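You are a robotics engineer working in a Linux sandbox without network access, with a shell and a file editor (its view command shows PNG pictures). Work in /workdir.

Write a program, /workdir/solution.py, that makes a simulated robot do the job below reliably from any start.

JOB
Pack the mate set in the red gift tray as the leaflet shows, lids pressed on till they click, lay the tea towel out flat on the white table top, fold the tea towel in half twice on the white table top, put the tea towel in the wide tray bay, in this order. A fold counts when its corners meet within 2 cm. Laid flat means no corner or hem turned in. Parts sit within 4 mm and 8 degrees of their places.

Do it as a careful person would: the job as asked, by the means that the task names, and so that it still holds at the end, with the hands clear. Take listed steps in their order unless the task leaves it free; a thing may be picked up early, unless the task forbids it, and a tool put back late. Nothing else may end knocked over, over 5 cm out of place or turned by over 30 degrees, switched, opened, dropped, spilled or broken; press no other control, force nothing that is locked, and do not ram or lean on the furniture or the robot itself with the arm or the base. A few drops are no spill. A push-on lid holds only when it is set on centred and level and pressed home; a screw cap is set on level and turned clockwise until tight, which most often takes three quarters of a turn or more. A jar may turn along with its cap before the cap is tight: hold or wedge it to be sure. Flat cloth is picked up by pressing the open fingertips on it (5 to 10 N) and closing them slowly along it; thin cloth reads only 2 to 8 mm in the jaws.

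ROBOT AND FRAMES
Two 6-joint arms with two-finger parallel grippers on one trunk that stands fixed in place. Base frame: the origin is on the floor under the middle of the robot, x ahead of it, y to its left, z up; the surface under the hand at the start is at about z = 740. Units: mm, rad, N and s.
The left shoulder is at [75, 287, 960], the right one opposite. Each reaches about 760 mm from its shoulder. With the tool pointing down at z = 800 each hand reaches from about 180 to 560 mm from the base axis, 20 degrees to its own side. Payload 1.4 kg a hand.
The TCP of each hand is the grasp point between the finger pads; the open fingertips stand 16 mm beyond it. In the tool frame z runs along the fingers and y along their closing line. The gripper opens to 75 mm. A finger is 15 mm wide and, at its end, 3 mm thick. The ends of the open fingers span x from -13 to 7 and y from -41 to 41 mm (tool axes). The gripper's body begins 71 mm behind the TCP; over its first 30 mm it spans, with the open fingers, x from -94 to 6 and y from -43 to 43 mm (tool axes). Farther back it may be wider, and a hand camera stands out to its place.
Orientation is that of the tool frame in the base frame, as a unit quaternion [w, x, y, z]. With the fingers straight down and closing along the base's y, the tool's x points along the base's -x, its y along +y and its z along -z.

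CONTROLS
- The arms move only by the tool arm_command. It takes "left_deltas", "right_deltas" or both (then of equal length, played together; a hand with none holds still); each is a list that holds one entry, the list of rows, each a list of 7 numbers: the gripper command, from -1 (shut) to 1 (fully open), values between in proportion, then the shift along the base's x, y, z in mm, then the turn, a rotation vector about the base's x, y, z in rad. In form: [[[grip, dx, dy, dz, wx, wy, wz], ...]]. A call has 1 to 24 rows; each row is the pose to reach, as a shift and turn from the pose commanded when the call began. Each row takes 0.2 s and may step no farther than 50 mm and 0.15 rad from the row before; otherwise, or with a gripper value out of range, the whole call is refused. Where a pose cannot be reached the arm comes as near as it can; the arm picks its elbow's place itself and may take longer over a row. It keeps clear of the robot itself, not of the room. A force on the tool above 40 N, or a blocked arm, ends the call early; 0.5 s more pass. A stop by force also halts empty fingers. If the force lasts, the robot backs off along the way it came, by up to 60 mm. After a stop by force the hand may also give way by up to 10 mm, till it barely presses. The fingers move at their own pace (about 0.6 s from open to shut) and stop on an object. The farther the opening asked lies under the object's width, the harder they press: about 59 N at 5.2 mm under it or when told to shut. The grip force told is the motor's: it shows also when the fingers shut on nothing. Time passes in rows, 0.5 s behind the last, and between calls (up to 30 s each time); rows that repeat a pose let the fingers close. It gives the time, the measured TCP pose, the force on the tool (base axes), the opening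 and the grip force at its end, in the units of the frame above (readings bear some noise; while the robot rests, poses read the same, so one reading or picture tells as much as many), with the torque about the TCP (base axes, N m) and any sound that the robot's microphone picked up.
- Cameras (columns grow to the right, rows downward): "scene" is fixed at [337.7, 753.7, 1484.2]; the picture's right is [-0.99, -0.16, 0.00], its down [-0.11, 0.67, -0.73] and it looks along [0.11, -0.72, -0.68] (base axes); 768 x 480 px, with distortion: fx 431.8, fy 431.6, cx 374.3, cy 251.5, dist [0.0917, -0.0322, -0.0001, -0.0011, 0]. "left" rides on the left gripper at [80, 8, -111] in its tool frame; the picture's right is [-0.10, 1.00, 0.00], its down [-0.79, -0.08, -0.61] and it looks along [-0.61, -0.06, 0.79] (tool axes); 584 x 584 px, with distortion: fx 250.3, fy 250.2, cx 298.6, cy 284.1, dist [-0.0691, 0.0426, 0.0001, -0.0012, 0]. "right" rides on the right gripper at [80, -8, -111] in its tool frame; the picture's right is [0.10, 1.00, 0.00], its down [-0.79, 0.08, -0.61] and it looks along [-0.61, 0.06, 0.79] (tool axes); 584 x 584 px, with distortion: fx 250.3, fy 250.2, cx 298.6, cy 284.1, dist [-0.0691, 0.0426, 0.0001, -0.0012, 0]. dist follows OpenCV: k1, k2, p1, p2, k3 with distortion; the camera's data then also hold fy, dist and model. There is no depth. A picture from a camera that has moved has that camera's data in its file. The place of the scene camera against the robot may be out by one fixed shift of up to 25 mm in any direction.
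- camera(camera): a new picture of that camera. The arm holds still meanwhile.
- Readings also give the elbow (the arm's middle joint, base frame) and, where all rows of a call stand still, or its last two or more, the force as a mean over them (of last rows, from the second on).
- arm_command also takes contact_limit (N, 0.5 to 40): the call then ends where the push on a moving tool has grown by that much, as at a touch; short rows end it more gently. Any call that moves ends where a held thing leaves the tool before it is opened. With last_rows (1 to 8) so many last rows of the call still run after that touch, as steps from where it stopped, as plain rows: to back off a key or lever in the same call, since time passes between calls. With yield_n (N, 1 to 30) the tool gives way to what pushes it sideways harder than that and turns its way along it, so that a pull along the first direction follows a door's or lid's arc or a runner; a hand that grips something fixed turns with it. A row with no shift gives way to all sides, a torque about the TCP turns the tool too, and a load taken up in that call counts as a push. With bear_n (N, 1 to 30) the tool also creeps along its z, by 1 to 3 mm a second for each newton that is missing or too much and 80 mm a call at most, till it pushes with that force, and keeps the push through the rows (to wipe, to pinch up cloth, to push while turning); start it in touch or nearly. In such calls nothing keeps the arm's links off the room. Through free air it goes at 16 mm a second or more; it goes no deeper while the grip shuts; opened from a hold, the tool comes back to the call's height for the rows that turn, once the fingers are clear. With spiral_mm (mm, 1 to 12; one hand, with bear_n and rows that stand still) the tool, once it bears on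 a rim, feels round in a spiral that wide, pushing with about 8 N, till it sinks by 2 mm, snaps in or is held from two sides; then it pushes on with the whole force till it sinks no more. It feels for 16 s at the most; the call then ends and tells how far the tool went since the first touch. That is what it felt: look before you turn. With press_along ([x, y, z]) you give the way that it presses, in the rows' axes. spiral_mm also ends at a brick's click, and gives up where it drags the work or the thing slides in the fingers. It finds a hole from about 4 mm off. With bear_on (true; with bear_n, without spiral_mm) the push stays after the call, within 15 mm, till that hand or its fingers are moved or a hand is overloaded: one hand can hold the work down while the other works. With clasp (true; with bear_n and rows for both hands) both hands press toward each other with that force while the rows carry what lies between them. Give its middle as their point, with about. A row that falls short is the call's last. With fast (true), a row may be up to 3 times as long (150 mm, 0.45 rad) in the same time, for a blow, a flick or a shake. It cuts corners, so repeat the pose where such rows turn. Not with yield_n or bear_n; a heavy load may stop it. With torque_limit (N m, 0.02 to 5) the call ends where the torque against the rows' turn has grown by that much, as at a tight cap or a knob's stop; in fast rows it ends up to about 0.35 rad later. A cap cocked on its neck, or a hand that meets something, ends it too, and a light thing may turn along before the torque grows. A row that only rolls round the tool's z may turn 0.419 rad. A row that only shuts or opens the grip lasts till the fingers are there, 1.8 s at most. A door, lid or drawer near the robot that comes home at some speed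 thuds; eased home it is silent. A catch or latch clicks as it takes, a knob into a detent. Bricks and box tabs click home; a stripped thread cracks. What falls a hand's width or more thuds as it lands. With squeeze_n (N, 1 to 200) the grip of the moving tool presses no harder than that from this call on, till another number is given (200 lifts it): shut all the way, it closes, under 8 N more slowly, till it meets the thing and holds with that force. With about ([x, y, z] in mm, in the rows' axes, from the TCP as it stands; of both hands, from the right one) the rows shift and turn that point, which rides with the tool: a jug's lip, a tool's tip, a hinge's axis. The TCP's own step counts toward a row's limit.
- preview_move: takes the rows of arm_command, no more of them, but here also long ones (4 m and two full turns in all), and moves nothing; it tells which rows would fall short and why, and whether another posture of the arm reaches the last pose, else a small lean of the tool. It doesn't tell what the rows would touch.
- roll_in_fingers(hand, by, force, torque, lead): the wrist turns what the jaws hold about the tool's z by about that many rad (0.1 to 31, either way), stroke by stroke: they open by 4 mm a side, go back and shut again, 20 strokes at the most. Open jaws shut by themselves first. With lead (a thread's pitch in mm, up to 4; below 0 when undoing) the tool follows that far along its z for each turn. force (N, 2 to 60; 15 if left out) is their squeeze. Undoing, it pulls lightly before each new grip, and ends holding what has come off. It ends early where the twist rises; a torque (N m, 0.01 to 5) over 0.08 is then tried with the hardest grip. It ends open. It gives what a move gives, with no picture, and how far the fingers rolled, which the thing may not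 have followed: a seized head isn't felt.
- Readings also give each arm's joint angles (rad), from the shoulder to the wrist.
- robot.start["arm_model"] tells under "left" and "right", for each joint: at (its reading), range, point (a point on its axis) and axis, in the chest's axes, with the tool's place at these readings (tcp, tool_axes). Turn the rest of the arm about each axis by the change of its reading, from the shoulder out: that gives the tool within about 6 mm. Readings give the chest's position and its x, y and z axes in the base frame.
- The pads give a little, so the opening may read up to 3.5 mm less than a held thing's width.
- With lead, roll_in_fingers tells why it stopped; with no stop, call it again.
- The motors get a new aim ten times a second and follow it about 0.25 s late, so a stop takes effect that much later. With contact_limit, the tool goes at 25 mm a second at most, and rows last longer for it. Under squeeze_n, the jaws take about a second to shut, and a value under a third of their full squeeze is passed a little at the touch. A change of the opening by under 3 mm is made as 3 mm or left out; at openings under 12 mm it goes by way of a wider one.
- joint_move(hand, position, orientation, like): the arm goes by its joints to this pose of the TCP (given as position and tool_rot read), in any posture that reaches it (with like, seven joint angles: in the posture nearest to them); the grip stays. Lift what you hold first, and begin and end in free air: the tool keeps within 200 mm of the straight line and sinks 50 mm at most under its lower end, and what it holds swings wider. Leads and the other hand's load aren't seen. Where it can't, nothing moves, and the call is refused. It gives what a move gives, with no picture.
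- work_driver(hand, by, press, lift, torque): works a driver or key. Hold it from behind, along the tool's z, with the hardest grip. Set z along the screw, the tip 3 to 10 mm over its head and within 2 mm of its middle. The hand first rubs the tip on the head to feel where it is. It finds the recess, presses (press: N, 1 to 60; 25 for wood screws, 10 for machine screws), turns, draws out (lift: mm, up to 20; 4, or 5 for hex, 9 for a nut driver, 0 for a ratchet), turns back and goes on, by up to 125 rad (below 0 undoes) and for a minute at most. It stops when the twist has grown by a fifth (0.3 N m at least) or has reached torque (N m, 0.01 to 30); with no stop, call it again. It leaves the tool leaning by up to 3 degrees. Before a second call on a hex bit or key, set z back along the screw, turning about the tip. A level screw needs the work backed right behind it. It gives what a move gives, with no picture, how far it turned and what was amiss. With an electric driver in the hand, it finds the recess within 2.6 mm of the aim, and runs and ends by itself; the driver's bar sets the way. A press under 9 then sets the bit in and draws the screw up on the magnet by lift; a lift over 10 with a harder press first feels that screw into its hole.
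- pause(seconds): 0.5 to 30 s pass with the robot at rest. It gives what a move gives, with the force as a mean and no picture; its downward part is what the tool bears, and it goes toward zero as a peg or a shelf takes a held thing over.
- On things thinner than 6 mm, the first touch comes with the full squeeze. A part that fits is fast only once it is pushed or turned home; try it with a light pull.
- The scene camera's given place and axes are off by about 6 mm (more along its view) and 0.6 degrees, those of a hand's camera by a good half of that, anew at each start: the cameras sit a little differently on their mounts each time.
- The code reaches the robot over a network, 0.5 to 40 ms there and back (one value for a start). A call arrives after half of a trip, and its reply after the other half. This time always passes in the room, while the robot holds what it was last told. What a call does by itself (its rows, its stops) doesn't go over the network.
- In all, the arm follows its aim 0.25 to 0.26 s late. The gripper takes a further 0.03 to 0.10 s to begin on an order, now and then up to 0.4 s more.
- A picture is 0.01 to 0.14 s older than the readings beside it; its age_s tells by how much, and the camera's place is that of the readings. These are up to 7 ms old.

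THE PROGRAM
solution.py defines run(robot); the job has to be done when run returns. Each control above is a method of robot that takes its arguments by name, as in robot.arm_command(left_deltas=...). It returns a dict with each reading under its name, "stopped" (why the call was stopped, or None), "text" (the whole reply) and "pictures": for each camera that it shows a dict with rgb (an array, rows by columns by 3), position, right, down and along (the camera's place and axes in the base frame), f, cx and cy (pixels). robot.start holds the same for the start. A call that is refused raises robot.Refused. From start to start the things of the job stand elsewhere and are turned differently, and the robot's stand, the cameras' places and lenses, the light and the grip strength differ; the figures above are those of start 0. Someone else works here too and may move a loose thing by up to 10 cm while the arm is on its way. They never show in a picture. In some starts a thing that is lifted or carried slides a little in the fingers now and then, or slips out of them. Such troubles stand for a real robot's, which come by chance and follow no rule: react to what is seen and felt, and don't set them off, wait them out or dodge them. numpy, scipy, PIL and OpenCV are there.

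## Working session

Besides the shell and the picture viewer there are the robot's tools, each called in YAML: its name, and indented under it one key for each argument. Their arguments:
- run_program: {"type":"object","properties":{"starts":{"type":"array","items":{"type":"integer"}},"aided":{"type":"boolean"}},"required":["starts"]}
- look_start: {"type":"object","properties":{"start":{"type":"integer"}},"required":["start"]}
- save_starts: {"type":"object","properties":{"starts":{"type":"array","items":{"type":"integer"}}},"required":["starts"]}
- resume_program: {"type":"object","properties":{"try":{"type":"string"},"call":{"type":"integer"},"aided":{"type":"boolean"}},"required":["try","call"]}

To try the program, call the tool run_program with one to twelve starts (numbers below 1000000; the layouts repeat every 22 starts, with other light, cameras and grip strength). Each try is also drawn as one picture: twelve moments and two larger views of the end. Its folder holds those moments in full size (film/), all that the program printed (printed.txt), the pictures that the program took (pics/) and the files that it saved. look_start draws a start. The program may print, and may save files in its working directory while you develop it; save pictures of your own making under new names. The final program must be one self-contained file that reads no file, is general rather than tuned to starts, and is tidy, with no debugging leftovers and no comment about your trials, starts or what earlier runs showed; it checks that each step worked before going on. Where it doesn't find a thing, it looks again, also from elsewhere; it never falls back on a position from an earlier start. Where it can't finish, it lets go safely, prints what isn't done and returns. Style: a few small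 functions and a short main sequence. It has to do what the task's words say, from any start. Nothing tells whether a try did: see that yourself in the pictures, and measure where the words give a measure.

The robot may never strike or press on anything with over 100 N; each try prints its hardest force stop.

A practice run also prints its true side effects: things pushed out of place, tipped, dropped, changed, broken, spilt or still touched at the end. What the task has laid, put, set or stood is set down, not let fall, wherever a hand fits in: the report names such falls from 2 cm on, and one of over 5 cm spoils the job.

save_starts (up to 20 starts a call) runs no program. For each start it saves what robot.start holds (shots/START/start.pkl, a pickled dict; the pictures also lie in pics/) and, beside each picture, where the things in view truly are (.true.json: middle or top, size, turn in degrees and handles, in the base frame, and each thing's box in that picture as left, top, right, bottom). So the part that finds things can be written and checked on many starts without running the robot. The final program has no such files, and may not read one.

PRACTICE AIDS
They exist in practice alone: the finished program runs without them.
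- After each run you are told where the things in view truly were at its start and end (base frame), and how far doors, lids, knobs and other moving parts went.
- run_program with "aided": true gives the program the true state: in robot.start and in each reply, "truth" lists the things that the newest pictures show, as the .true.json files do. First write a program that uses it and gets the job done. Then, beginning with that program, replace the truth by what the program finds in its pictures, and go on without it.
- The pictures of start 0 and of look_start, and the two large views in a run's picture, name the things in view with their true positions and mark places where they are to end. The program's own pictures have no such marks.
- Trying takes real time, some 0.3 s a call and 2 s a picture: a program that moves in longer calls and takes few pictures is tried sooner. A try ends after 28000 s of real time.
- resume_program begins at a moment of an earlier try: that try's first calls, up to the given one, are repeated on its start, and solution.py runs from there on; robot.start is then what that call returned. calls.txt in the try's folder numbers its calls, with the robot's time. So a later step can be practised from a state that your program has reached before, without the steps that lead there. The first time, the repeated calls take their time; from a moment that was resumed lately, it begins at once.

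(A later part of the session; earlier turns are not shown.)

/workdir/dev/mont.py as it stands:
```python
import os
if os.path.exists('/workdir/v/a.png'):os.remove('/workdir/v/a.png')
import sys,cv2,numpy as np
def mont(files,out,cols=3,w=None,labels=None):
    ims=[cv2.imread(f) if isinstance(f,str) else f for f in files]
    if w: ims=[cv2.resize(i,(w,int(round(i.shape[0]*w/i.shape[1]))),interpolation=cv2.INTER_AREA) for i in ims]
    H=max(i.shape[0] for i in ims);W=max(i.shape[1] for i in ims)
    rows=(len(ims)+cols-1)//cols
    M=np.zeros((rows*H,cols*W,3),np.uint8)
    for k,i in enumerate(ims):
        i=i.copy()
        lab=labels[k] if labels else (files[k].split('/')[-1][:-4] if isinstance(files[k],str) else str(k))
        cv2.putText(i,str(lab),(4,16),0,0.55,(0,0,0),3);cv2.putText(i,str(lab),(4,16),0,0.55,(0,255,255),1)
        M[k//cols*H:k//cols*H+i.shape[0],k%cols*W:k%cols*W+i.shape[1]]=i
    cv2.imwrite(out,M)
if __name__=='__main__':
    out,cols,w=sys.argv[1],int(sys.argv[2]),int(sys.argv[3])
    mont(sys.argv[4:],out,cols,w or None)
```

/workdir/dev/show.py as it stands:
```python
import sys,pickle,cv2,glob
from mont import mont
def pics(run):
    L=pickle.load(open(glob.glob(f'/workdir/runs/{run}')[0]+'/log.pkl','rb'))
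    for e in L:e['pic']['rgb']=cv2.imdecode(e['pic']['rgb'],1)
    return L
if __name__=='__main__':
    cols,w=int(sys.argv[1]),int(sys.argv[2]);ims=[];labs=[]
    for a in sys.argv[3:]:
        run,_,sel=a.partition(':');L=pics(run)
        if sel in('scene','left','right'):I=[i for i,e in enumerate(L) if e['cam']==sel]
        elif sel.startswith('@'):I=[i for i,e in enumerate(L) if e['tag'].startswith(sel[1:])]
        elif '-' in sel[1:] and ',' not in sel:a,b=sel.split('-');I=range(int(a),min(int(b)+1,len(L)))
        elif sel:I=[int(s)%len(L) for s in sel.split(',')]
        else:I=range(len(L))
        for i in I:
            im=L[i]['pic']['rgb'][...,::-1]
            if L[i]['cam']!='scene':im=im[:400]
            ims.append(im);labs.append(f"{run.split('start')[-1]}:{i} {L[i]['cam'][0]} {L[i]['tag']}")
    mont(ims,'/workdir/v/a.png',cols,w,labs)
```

View /workdir/v/b.png

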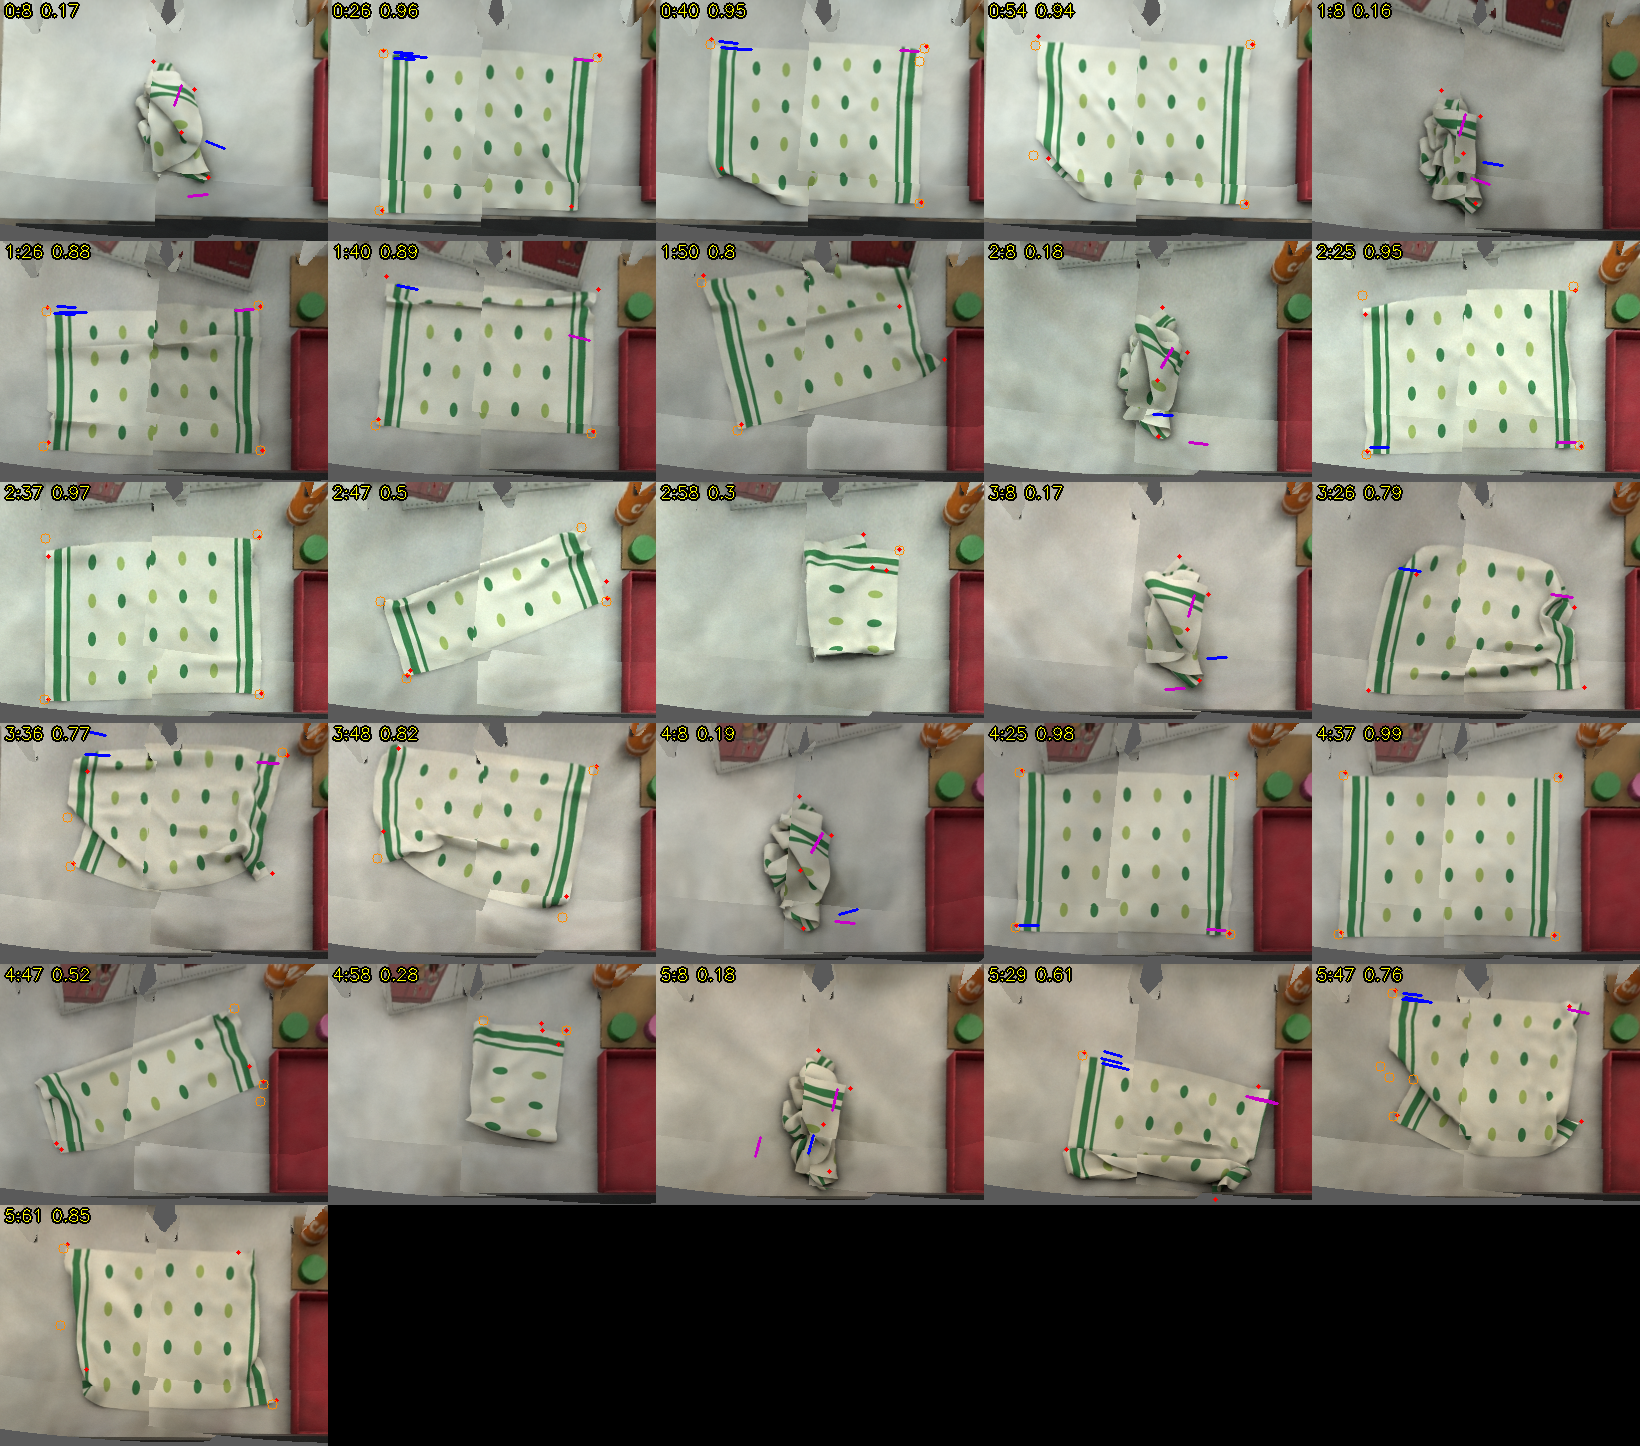

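View /workdir/v/a.png

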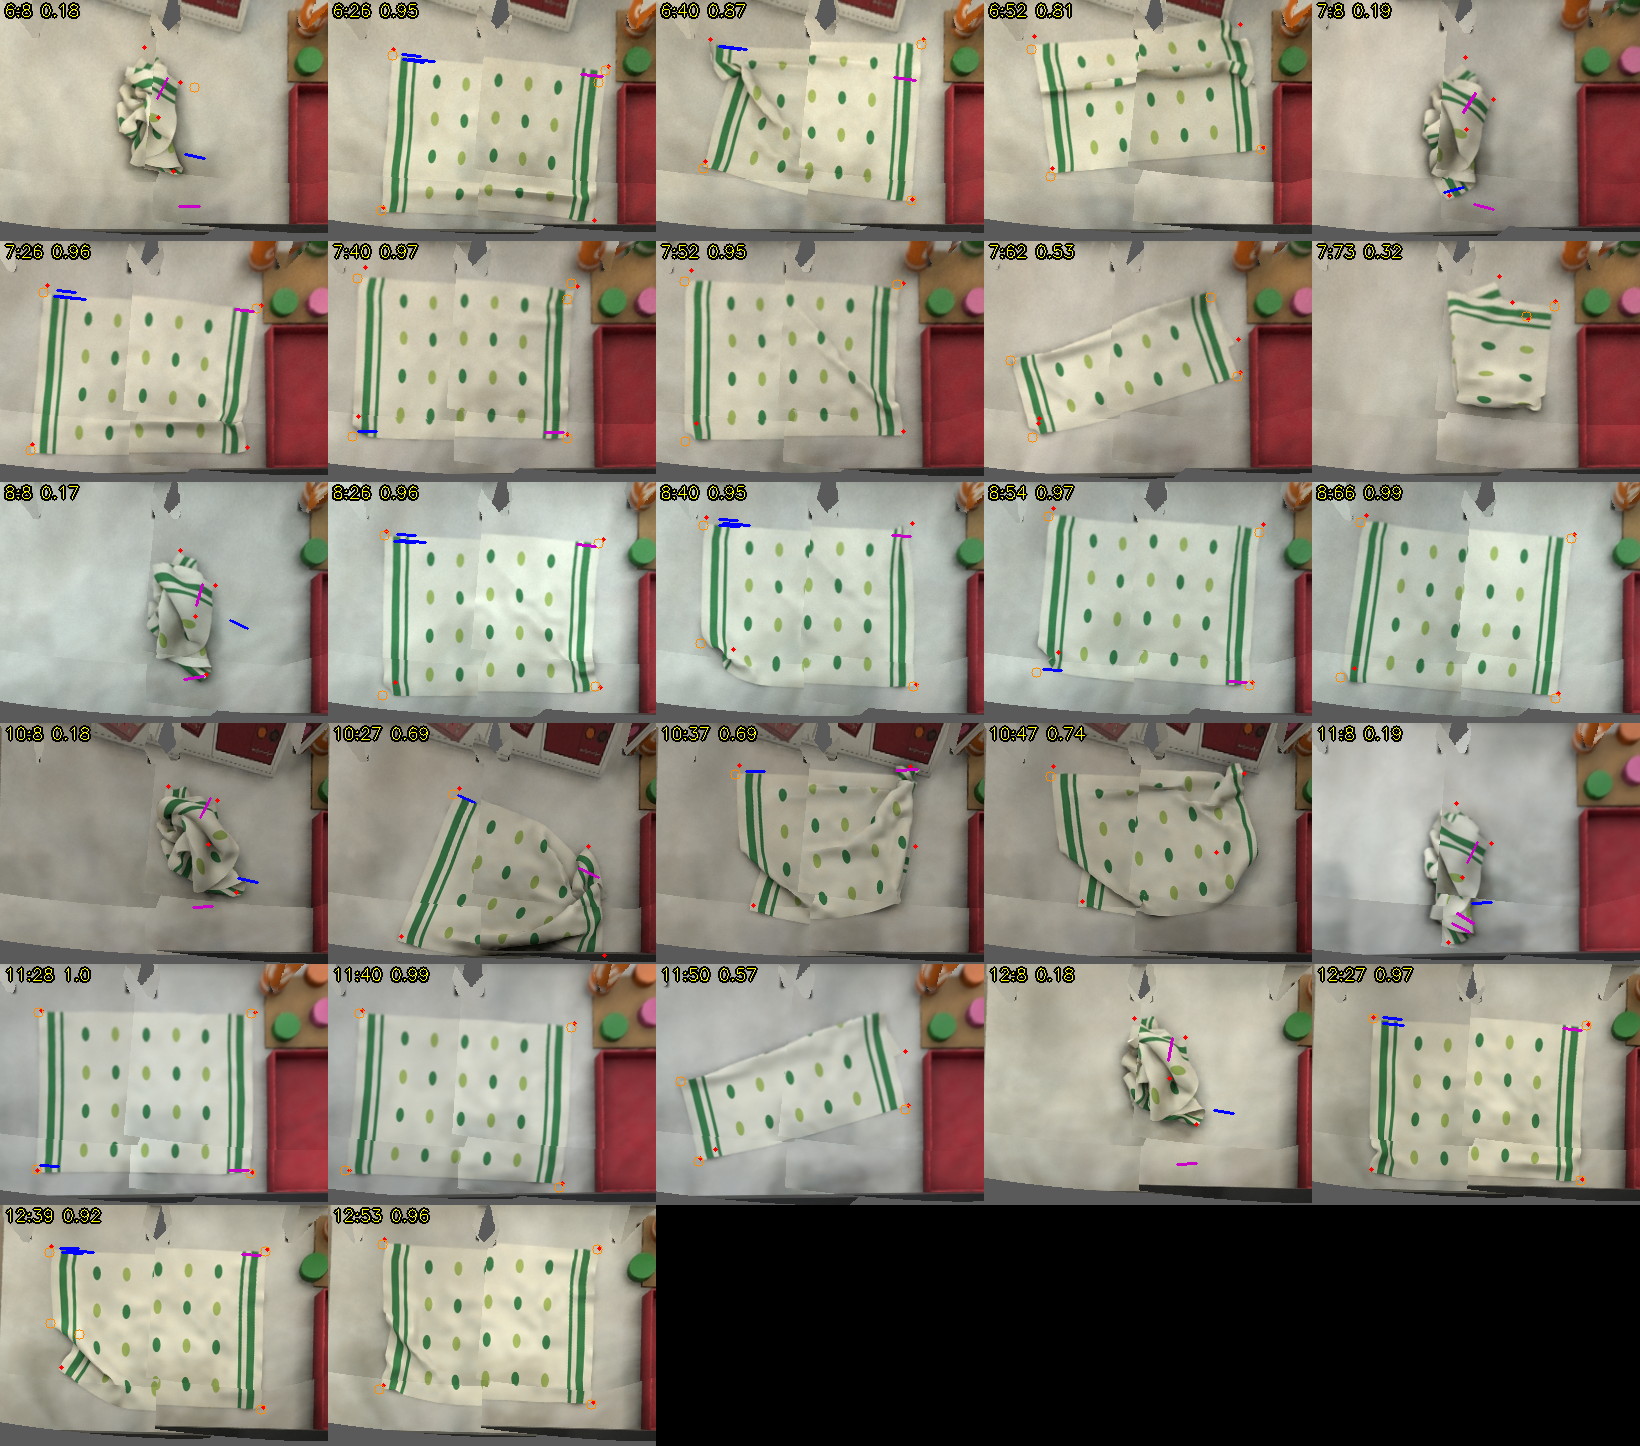

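```bash
cd /workdir/dev; awk '/^PIC 29 /,/^PIC 40 /' ../runs/036_start0/log.txt | cut -c1-220 | head -70; python3 show.py 4 400 036_start0:30-39
```

```text
PIC 29 left T overview [[536, 397, 741], [525, -78, 741], [193, -15, 741], [185, 400, 741]] 0.96 760.0
corners [array([196., 406.]), array([543., 397.]), array([534., -72.])]
  t152.5 r618 l n12 [330. 500. 990.] e [-1.5  0.7  1.4] [ 0.1 -0.1 -0.2] F [-2.8 -3.1 -1.7] op 74.5  
  t155.8 r622 r n13 [510.3 -24.9 909. ] e [ 0.1  0.1 -1.5] [-0.2  0.3 -0.2] F [-6.9 -4.8 -1.5] op 74.5  
PIC 30 right T end [[536, 397, 741], [525, -78, 741], [193, -15, 741], [185, 400, 741]] 0.96 760.0
take_end right True [528.1 -41.4 742. ] 0 -5 40
  t157.6 r626 r n6 [479.2 -15.3 775.4] e [ 0.3 -2.4 -0.7] [-0.2  0.2 -0. ] F [0.3 1.1 1.2] op 12.9  
  t159.6 r630 r n7 [530.5 -25.5 759.4] e [-3.9  0.4  0.3] [-0.   0.6 -0.2] F [-2.9 -0.8  4.2] op 12.9  
  t161.5 r637 r n7 [529.2 -41.5 759.4] e [-1.9  7.7 -0.3] [ 0.9 -0.3  0.3] F [0.8 2.9 8.2] op 39.4  
PIC 31 right T pressed [[536, 397, 741], [528, -76, 741], [192, -17, 741], [185, 400, 741]] 0.96 763.0
floor [1.6]
  t170.6 r668 r n13 [529.2 -41.5 759.1] e [-0.9  4.9 -0.3] [ 0.4 -0.1  0.5] F [-2.6 -1.9  7.9] op 3.4  
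  t172.1 r675 r n5 [529.2 -41.5 771.1] e [0.6 3.8 2.4] [ 0.3 -0.6  0.3] F [ 1.1  0.5 -1.2] op 2.0  
held [(2.0, 59.5)]
  t174.3 r684 l n8 [549.6 348.8 910.3] e [ 2.6 -0.4 -2.3] [-0.2 -0.3 -0.1] F [-6.6 -0.2 -2.5] op 74.5  
PIC 32 left T end [[547, 380, 741], [511, -62, 741], [194, -36, 741], [193, 398, 741]] 0.96 769.0
take_end left True [543.6 354.8 742. ] 0 -4 40
  t176.0 r692 l n6 [492.4 336.5 775.3] e [-0.8  0.6  3.9] [ 0.1 -0.4  0. ] F [0.7 0.8 1.2] op 12.9  
  t178.1 r699 l n7 [544.7 338.6 759.3] e [-6.4  0.8 -5.7] [-0.3  1.6  0.2] F [1.5 0.6 3. ] op 12.9  
  t180.0 r709 l n7 [545.9 354.6 759.3] e [ -7.5 -10.   -6. ] [-1.6  2.  -0.5] F [-2.8 -3.   5.5] op 39.4  
PIC 33 left T pressed [[548, 386, 741], [511, -61, 741], [194, -37, 741], [193, 398, 741]] 0.96 770.0
floor [-4.0]
  t188.4 r745 l n13 [545.9 354.6 753.4] e [-7.  -1.5 -1.8] [-0.3  1.7 -0. ] F [-1.7 -0.9  9.8] op 0.0  
  t189.9 r750 l n5 [545.9 354.6 765.4] e [-2.5 -0.5 -1. ] [-0.1  0.7 -0. ] F [-1.1  0.4 -1.3] op 0.0  
held [(0.0, 45.0)]
  t191.2 r756 l n4 [543.5 354.1 764.4] e [0.1 0.1 0.1] [-0.  -0.1 -0. ] F [-1.   0.  -1.4] op 49.6  
  t193.3 r765 l n8 [543.6 354.2 894.4] e [-1.8 -0.  -3.1] [0.  0.7 0. ] F [ 0.4  0.9 -1.2] op 49.6  
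  t194.2 r769 l n2 [549.6 348.8 910.3] e [1.4 0.4 2.6] [-0.2 -0.5  0.1] F [-4.2 -0.9  0.1] op 74.8  
PIC 34 left T end [[549, 378, 741], [513, -61, 741], [194, -37, 741], [195, 397, 741]] 0.95 771.0
take_end left True [530.3 351.1 742. ] 0 -4 45
  t196.0 r783 l n6 [480.5 332.3 775.1] e [-1.  -1.5  0.4] [-0.1  0.3 -0.3] F [0.8 0.9 1.5] op 12.9  
  t197.9 r792 l n7 [532.7 334.9 759.1] e [-6.   0.8 -5.8] [-0.2  0.9  0.2] F [-2.7  0.1  2. ] op 12.9  
  t199.9 r801 l n7 [533.8 350.9 759.1] e [-6.4 -6.2 -5.6] [-1.   1.3 -0.3] F [-2.4 -2.   6.9] op 44.5  
PIC 35 left T pressed [[548, 384, 741], [514, -61, 741], [193, -39, 741], [195, 397, 741]] 0.96 771.0
floor [-3.6]
  t205.0 r825 l n14 [533.8 350.9 753.5] e [-5.4  2.7 -1.5] [ 0.6  1.1 -0. ] F [ 1.   0.2 10.1] op 0.0  
  t206.5 r833 l n5 [533.8 350.9 765.5] e [-1.9  1.3 -0.5] [ 0.6  0.4 -0.2] F [-2.4 -1.  -1.3] op 0.0  
held [(0.0, 45.3)]
  t208.2 r839 l n4 [531.9 352.1 765. ] e [-0.1  0.5  0.4] [-0. -0.  0.] F [ 1.6 -0.5 -0.9] op 50.0  
  t210.4 r849 l n8 [531.8 352.6 895.4] e [-1.3 -0.5 -1.8] [0.  0.1 0. ] F [-0.1  0.4 -3.4] op 50.0  
  t211.3 r853 l n2 [549.6 348.8 910.3] e [2.9 1.  4.4] [-0.1 -0.8  0.2] F [3.9 0.9 1. ] op 75.1  
PIC 36 left T end [[550, 377, 741], [515, -61, 741], [193, -39, 741], [196, 397, 741]] 0.95 772.0
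take_end left False [536.6 331.8 742. ] -4 -4 58
  t213.1 r862 l n6 [538.9 331.7 782.3] e [-3.8  1.5 -2.2] [ 0.   1.1 -0.1] F [0.8 0.8 1. ] op 58.1  
  t214.0 r866 l n2 [538.9 331.7 782.3] e [-1.1 -0.4 -3.1] [0.1 0.1 0.2] F [ 3.4  0.3 -0.6] op 58.1  
  t215.7 r873 l n6 [538.9 331.7 759.3] e [-5.7  0.7 -6. ] [-0.1  1.2  0. ] F [1.5 0.6 5. ] op 58.1  
PIC 37 left T pressed [[548, 377, 741], [515, -61, 741], [193, -39, 741], [196, 397, 741]] 0.95 772.0
floor [-4.0]
  t220.7 r899 l n17 [538.9 331.7 753.3] e [-4.4 -4.8 -1.1] [-0.7  0.7 -0.1] F [ 0.5 -0.5  8.5] op 2.0  
  t222.2 r907 l n5 [538.9 331.7 765.3] e [-0.8 -3.2  1.9] [-0.6  0.  -0. ] F [-1.1 -0.4 -0.8] op 2.0  
held [(2.0, 59.0)]
  t224.3 r916 r n8 [529.  -38.1 903.5] e [1.1 3.5 2. ] [ 0.6 -0.5  0.4] F [ 0.6  0.4 -2.2] op 2.0  
  t224.3 r916 l n8 [538.2 328.5 897.2] e [-0.1 -0.9  0.8] [-0.3 -0.1 -0. ] F [-0.4 -1.3 -1.9] op 2.0  
  t226.2 r926 r n7 [402.3 -25.  977.3] e [-1.   0.5 -1. ] [-0.6  0.  -0. ] F [3.2 1.3 1. ] op 2.0  
  t226.2 r926 l n7 [402.3 316.  977.3] e [3.3 0.8 2.4] [-0.  -0.5 -0.4] F [ 2.5 -0.1  1.1] op 2.0  
stretch 341 342
  t227.2 r930 r n2 [402.3 -25.  977.3] e [-0.3  0.  -0.7] [-0.   0.3  0.2] F [2.3 2.3 0.4] op 2.0  
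  t227.2 r930 l n2 [402.3 336.  977.3] e [-0.3 -1.6  0.2] [0.1 0.  0.1] F [-0.4 -0.6  0.7] op 2.0  
stretch 361 359
  t228.1 r933 r n2 [402.3 -25.  977.3] e [2.3 6.8 0. ] [ 1.5 -0.7 -0.2] F [2.3 3.5 0.9] op 2.0  
  t228.1 r933 l n2 [402.3 356.  977.3] e [-2.  -8.2 -1.1] [-1.3  0.3 -0.8] F [-2.2 -4.4 -2.2] op 2.0  
stretch 381 365
  t231.0 r947 r n12 [ 376.2  -30.2 1166.2] e [-4.3 -1.2  3.8] [-0.1  0.4  0.4] F [-0.5  0.  -2.6] op 2.0  
  t231.0 r947 l n12 [ 376.9  333.7 1167.2] e [0.2 3.2 0.1] [-0.5 -0.1  0.4] F [-2.4  0.1 -3.4] op 2.0  
PIC 38 scene hang [[398, 346, 1132], [369, -44, 1132], [346, -57, 837], [346, 386, 847]] 0.16 1176.0
  t236.4 r972 r n32 [393.1 -25.2 972.7] e [-0.   1.3 -1.7] [-0.1 -0.4  0.2] F [-5.9 -4.  -2.1] op 2.0  
  t236.4 r972 l n32 [393.3 334.3 972.7] e [-0.6  2.5  1.2] [ 0.9 -0.1  0.1] F [-2.5 -0.6  0.6] op 2.0  
  t238.5 r982 r n32 [495.1 -25.  857.8] e [-0.   0.3 -1. ] [-0.1  0.4 -0.1] F [-4.9 -2.  -0.8] op 2.0  
  t238.5 r982 l n32 [495.1 334.3 857.8] e [-0.6  0.9 -1.1] [ 0.1  0.1 -0.1] F [-3.7  0.6 -0.4] op 2.0  
  t240.3 r990 r n6 [542.9 -25.  767.5] e [1.4 1.  1.9] [ 0.2 -0.2  0.1] F [-4.8 -2.   0.6] op 2.0  
```

View /workdir/v/a.png

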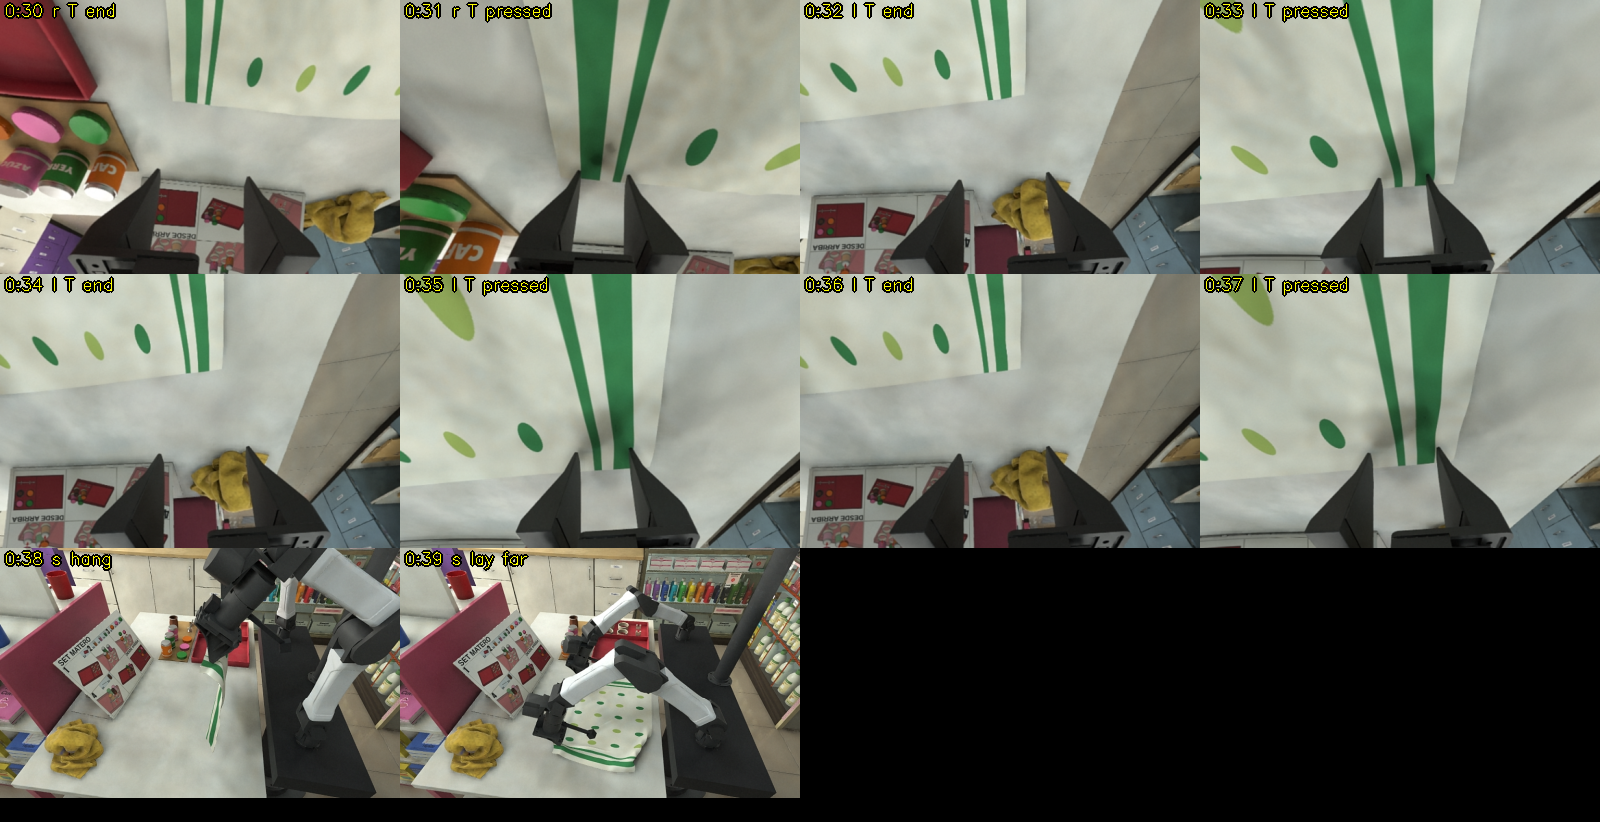

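```bash
cd /workdir/dev; for s in 2 4 7 8 11; do echo == $s; awk '/^FLAT/,0' ../runs/036_start$s/log.txt | grep -E "^(FLAT|MID|RESULT|held|floor|dots|PIC [0-9]+ scene)" | sed -E 's/array\(//g; s/ +/ /g' | cut -c1-200; done; python3 show.py 5 330 036_start2:@fold 036_start4:@fold 036_start7:@fold 036_start11:@fold
```

```text
== 2
FLAT 1 ([ 2., -24., -34., -7., 4., 4.]), [741., 741., 743., 745.]), 0.97, 758.0)
dots 10 [ 5.5 10.6 0. ] 5.4
dots 4 [ 2.4 -9.2 0. ] 2.5
MID [[370.4, -26.1, 742. ]), [361.3, 397.8, 742. ])] [352.5 179.8 742.5]
floor [1.1, -1.8]
held [(6.2, 19.3), (2.4, 6.8)]
PIC 45 scene fold hang [[182, 325, 765], [365, -111, 777], [341, -111, 760], [173, 327, 767]] 0.14 929.0
PIC 46 scene fold laid [[250, 344, 741], [442, -89, 741], [413, -92, 743], [241, 350, 746]] 0.5 757.0
RESULT [[-86, 216, -1], [109, -216, -1], [73, -220, -1], [-97, 220, 4]] 761.0
dots 9 [-4.6 6.3 1. ] 7.4
floor [-1.3, 4.9]
held [(3.6, 52.1), (3.2, 52.9)]
MID2 [391.8 158.9 746. ] 19.73626617127087 3.2 3.6 [[17.0, -22.0], [-13.0, 19.0], [-27.0, 25.0], [12.0, -41.0]]
PIC 56 scene fold hang [[543, 71, 772], [582, 75, 741], [557, 6, 779], [531, 47, 779]] 0.07 1020.0
PIC 57 scene fold laid [[482, 57, 741], [557, 72, 741], [516, -8, 741], [475, 26, 741]] 0.27 780.0
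RESULT [[-27, 18, 0], [47, 38, 0], [13, -43, 0], [-32, -13, 0]] 774.0
dots 6 [0.7 9.1 5. ] 7.8
MID3 4.0 6.9
RESULT pinched [[-27, 18, 0], [46, 38, 0], [13, -44, 0], [-32, -14, 0]]
PIC 65 scene bay hang [[206, -288, 778], [225, -288, 746], [190, -325, 765], [175, -314, 782]] 0.08 1012.0
RESULT bayhang [[7, 16, 10], [26, 16, -22], [-9, -21, -3], [-24, -10, 14]]
RESULT bay [[3, 14, 2], [-14, 39, -4], [7, -34, -4], [5, -20, 5]] 777.0 [-77.6 -66.2 4.8]
== 4
FLAT 1 ([ 8., 1., 2., 1., 10., 4.]), [741., 741., 742., 744.]), 0.99, 747.0)
dots 10 [3.6 8. 0. ] 6.2
dots 4 [ 2.6 -9.8 0. ] 3.6
MID [[365.7, 6.3, 742. ]), [370.1, 433.3, 742. ])] [371. 215.5 742. ]
floor [2.0, 3.5]
held [(2.2, 49.9), (1.7, 29.4)]
PIC 45 scene fold hang [[208, 371, 763], [339, -57, 777], [352, -76, 766], [182, 350, 766]] 0.15 938.0
PIC 46 scene fold laid [[264, 393, 742], [438, -32, 742], [407, -64, 742], [252, 382, 743]] 0.49 766.0
RESULT [[-73, 223, 0], [96, -202, -2], [63, -233, 0], [-86, 212, 2]] 766.0
dots 10 [-3.7 10. 1. ] 11.3
floor [2.9, 5.5]
held [(3.8, 11.2), (3.4, 10.0)]
MID2 [393.3 195.7 746. ] 20.668300079735122 3.4 3.8 [[7.0, -31.0], [-8.0, 19.0], [-18.0, 34.0], [6.0, -32.0]]
PIC 56 scene fold hang [[569, 48, 762], [582, 52, 766], [584, -6, 781], [580, 5, 779]] 0.07 1011.0
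PIC 57 scene fold laid [[510, 52, 741], [525, 56, 741], [509, -1, 741], [480, 16, 741]] 0.26 784.0
RESULT [[4, 21, 0], [20, 24, 0], [3, -32, 1], [-28, -14, 0]] 781.0
dots 5 [-7.2 6.9 5. ] 3.6
MID3 3.8 14.4
RESULT pinched [[6, 20, 0], [19, 25, 0], [1, -31, 1], [-25, -14, 0]]
PIC 65 scene bay hang [[186, -248, 762], [198, -230, 760], [214, -269, 767], [185, -260, 777]] 0.08 1017.0
RESULT bayhang [[-10, 4, -4], [2, 22, -6], [18, -17, 0], [-11, -8, 10]]
RESULT bay [[-11, 8, 0], [-9, 29, 0], [20, -23, 0], [0, -13, 1]] 784.0 [-79.6 -52.7 1.2]
== 7
FLAT 2 ([ 1., 4., -14., -23., -33., -9.]), [741., 745., 742., 741.]), 0.95, 760.0)
dots 10 [ 3.3 -3.2 0. ] 8.1
dots 4 [ 6. -5.6 0. ] 1.7
MID [[404.2, 8.8, 742. ]), [399.7, 433.5, 742. ])] [415.2 205.9 742.2]
floor [2.5, 0.1]
held [(2.2, 53.9), (1.9, 54.0)]
PIC 60 scene fold hang [[191, 368, 764], [356, -71, 784], [346, -64, 744], [196, 365, 779]] 0.13 938.0
PIC 61 scene fold laid [[252, 392, 741], [440, -45, 741], [368, -52, 741], [262, 390, 743]] 0.53 767.0
RESULT [[-76, 220, 0], [108, -218, 0], [36, -222, 0], [-67, 220, 2]] 771.0
dots 8 [7. 9.4 1. ] 8.0
floor [1.6, 8.9]
held [(11.6, 20.8), (1.9, 53.6)]
MID2 [381.5 218.7 746. ] 16.146992211223775 1.9 11.6 [[20.0, -3.0], [0.0, 11.0], [-17.0, 23.0], [21.0, -4.0]]
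PIC 71 scene fold hang [[564, 59, 759], [610, 95, 741], [587, 0, 753], [558, 46, 766]] 0.08 1004.0
PIC 72 scene fold laid [[516, 72, 741], [575, 101, 741], [519, -23, 742], [479, 37, 743]] 0.3 770.0
RESULT [[-6, 25, -1], [52, 54, -1], [-3, -70, 0], [-44, -10, 1]] 774.0
dots 5 [-4. 6. 5.] 7.0
MID3 7.3 27.6
RESULT pinched [[-6, 26, -1], [52, 54, -1], [-3, -70, 0], [-43, -10, 1]]
PIC 80 scene bay hang [[193, -110, 746], [246, -131, 746], [244, -239, 746], [184, -191, 790]] 0.11 1006.0
RESULT bayhang [[-24, 58, -11], [29, 37, -11], [27, -71, -11], [-33, -23, 33]]
RESULT bay [[-32, 49, 1], [15, 45, -2], [29, -65, -2], [-12, -30, 3]] 812.0 [-53.5 19.8 3. ]
== 8
FLAT 3 ([ -5., -4., -11., 3., -14., -12.]), [741., 745., 741., 741.]), 0.99, 748.0)
MID [[387.3, -58.1, 742. ]), [413.2, 378.8, 742. ])] [393.6 186.3 742. ]
floor [1.4, -1.2]
held [(0.0, 45.8), (1.6, 59.9)]
== 11
FLAT 1 ([ 3., -1., 3., 4., 11., 5.]), [741., 742., 741., 741.]), 0.99, 745.0)
dots 4 [ -6.9 -14.7 0. ] 1.9
MID [[372.8, -18.3, 742. ]), [378. , 445.4, 742. ])] [366.9 224.7 741.2]
floor [0.5, 0.9]
held [(1.9, 56.5), (2.9, 6.5)]
PIC 48 scene fold hang [[201, 371, 766], [359, -73, 800], [356, -41, 741], [178, 387, 766]] 0.1 942.0
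PIC 49 scene fold laid [[254, 385, 741], [477, -32, 741], [356, -42, 741], [235, 418, 741]] 0.55 767.0
RESULT [[-73, 202, 0], [143, -215, 0], [23, -222, 0], [-93, 235, 0]] 764.0
dots 10 [-10.1 6.9 1. ] 8.3
floor [17.3, 7.4]
held [(0.0, 41.1), (2.0, 56.8)]
MID2 [362.5 220.6 746. ] 14.092495307205567 2.0 0.0 [[1.0, -5.0], [0.0, 1.0], [-23.0, 15.0], [-5.0, -19.0]]
```

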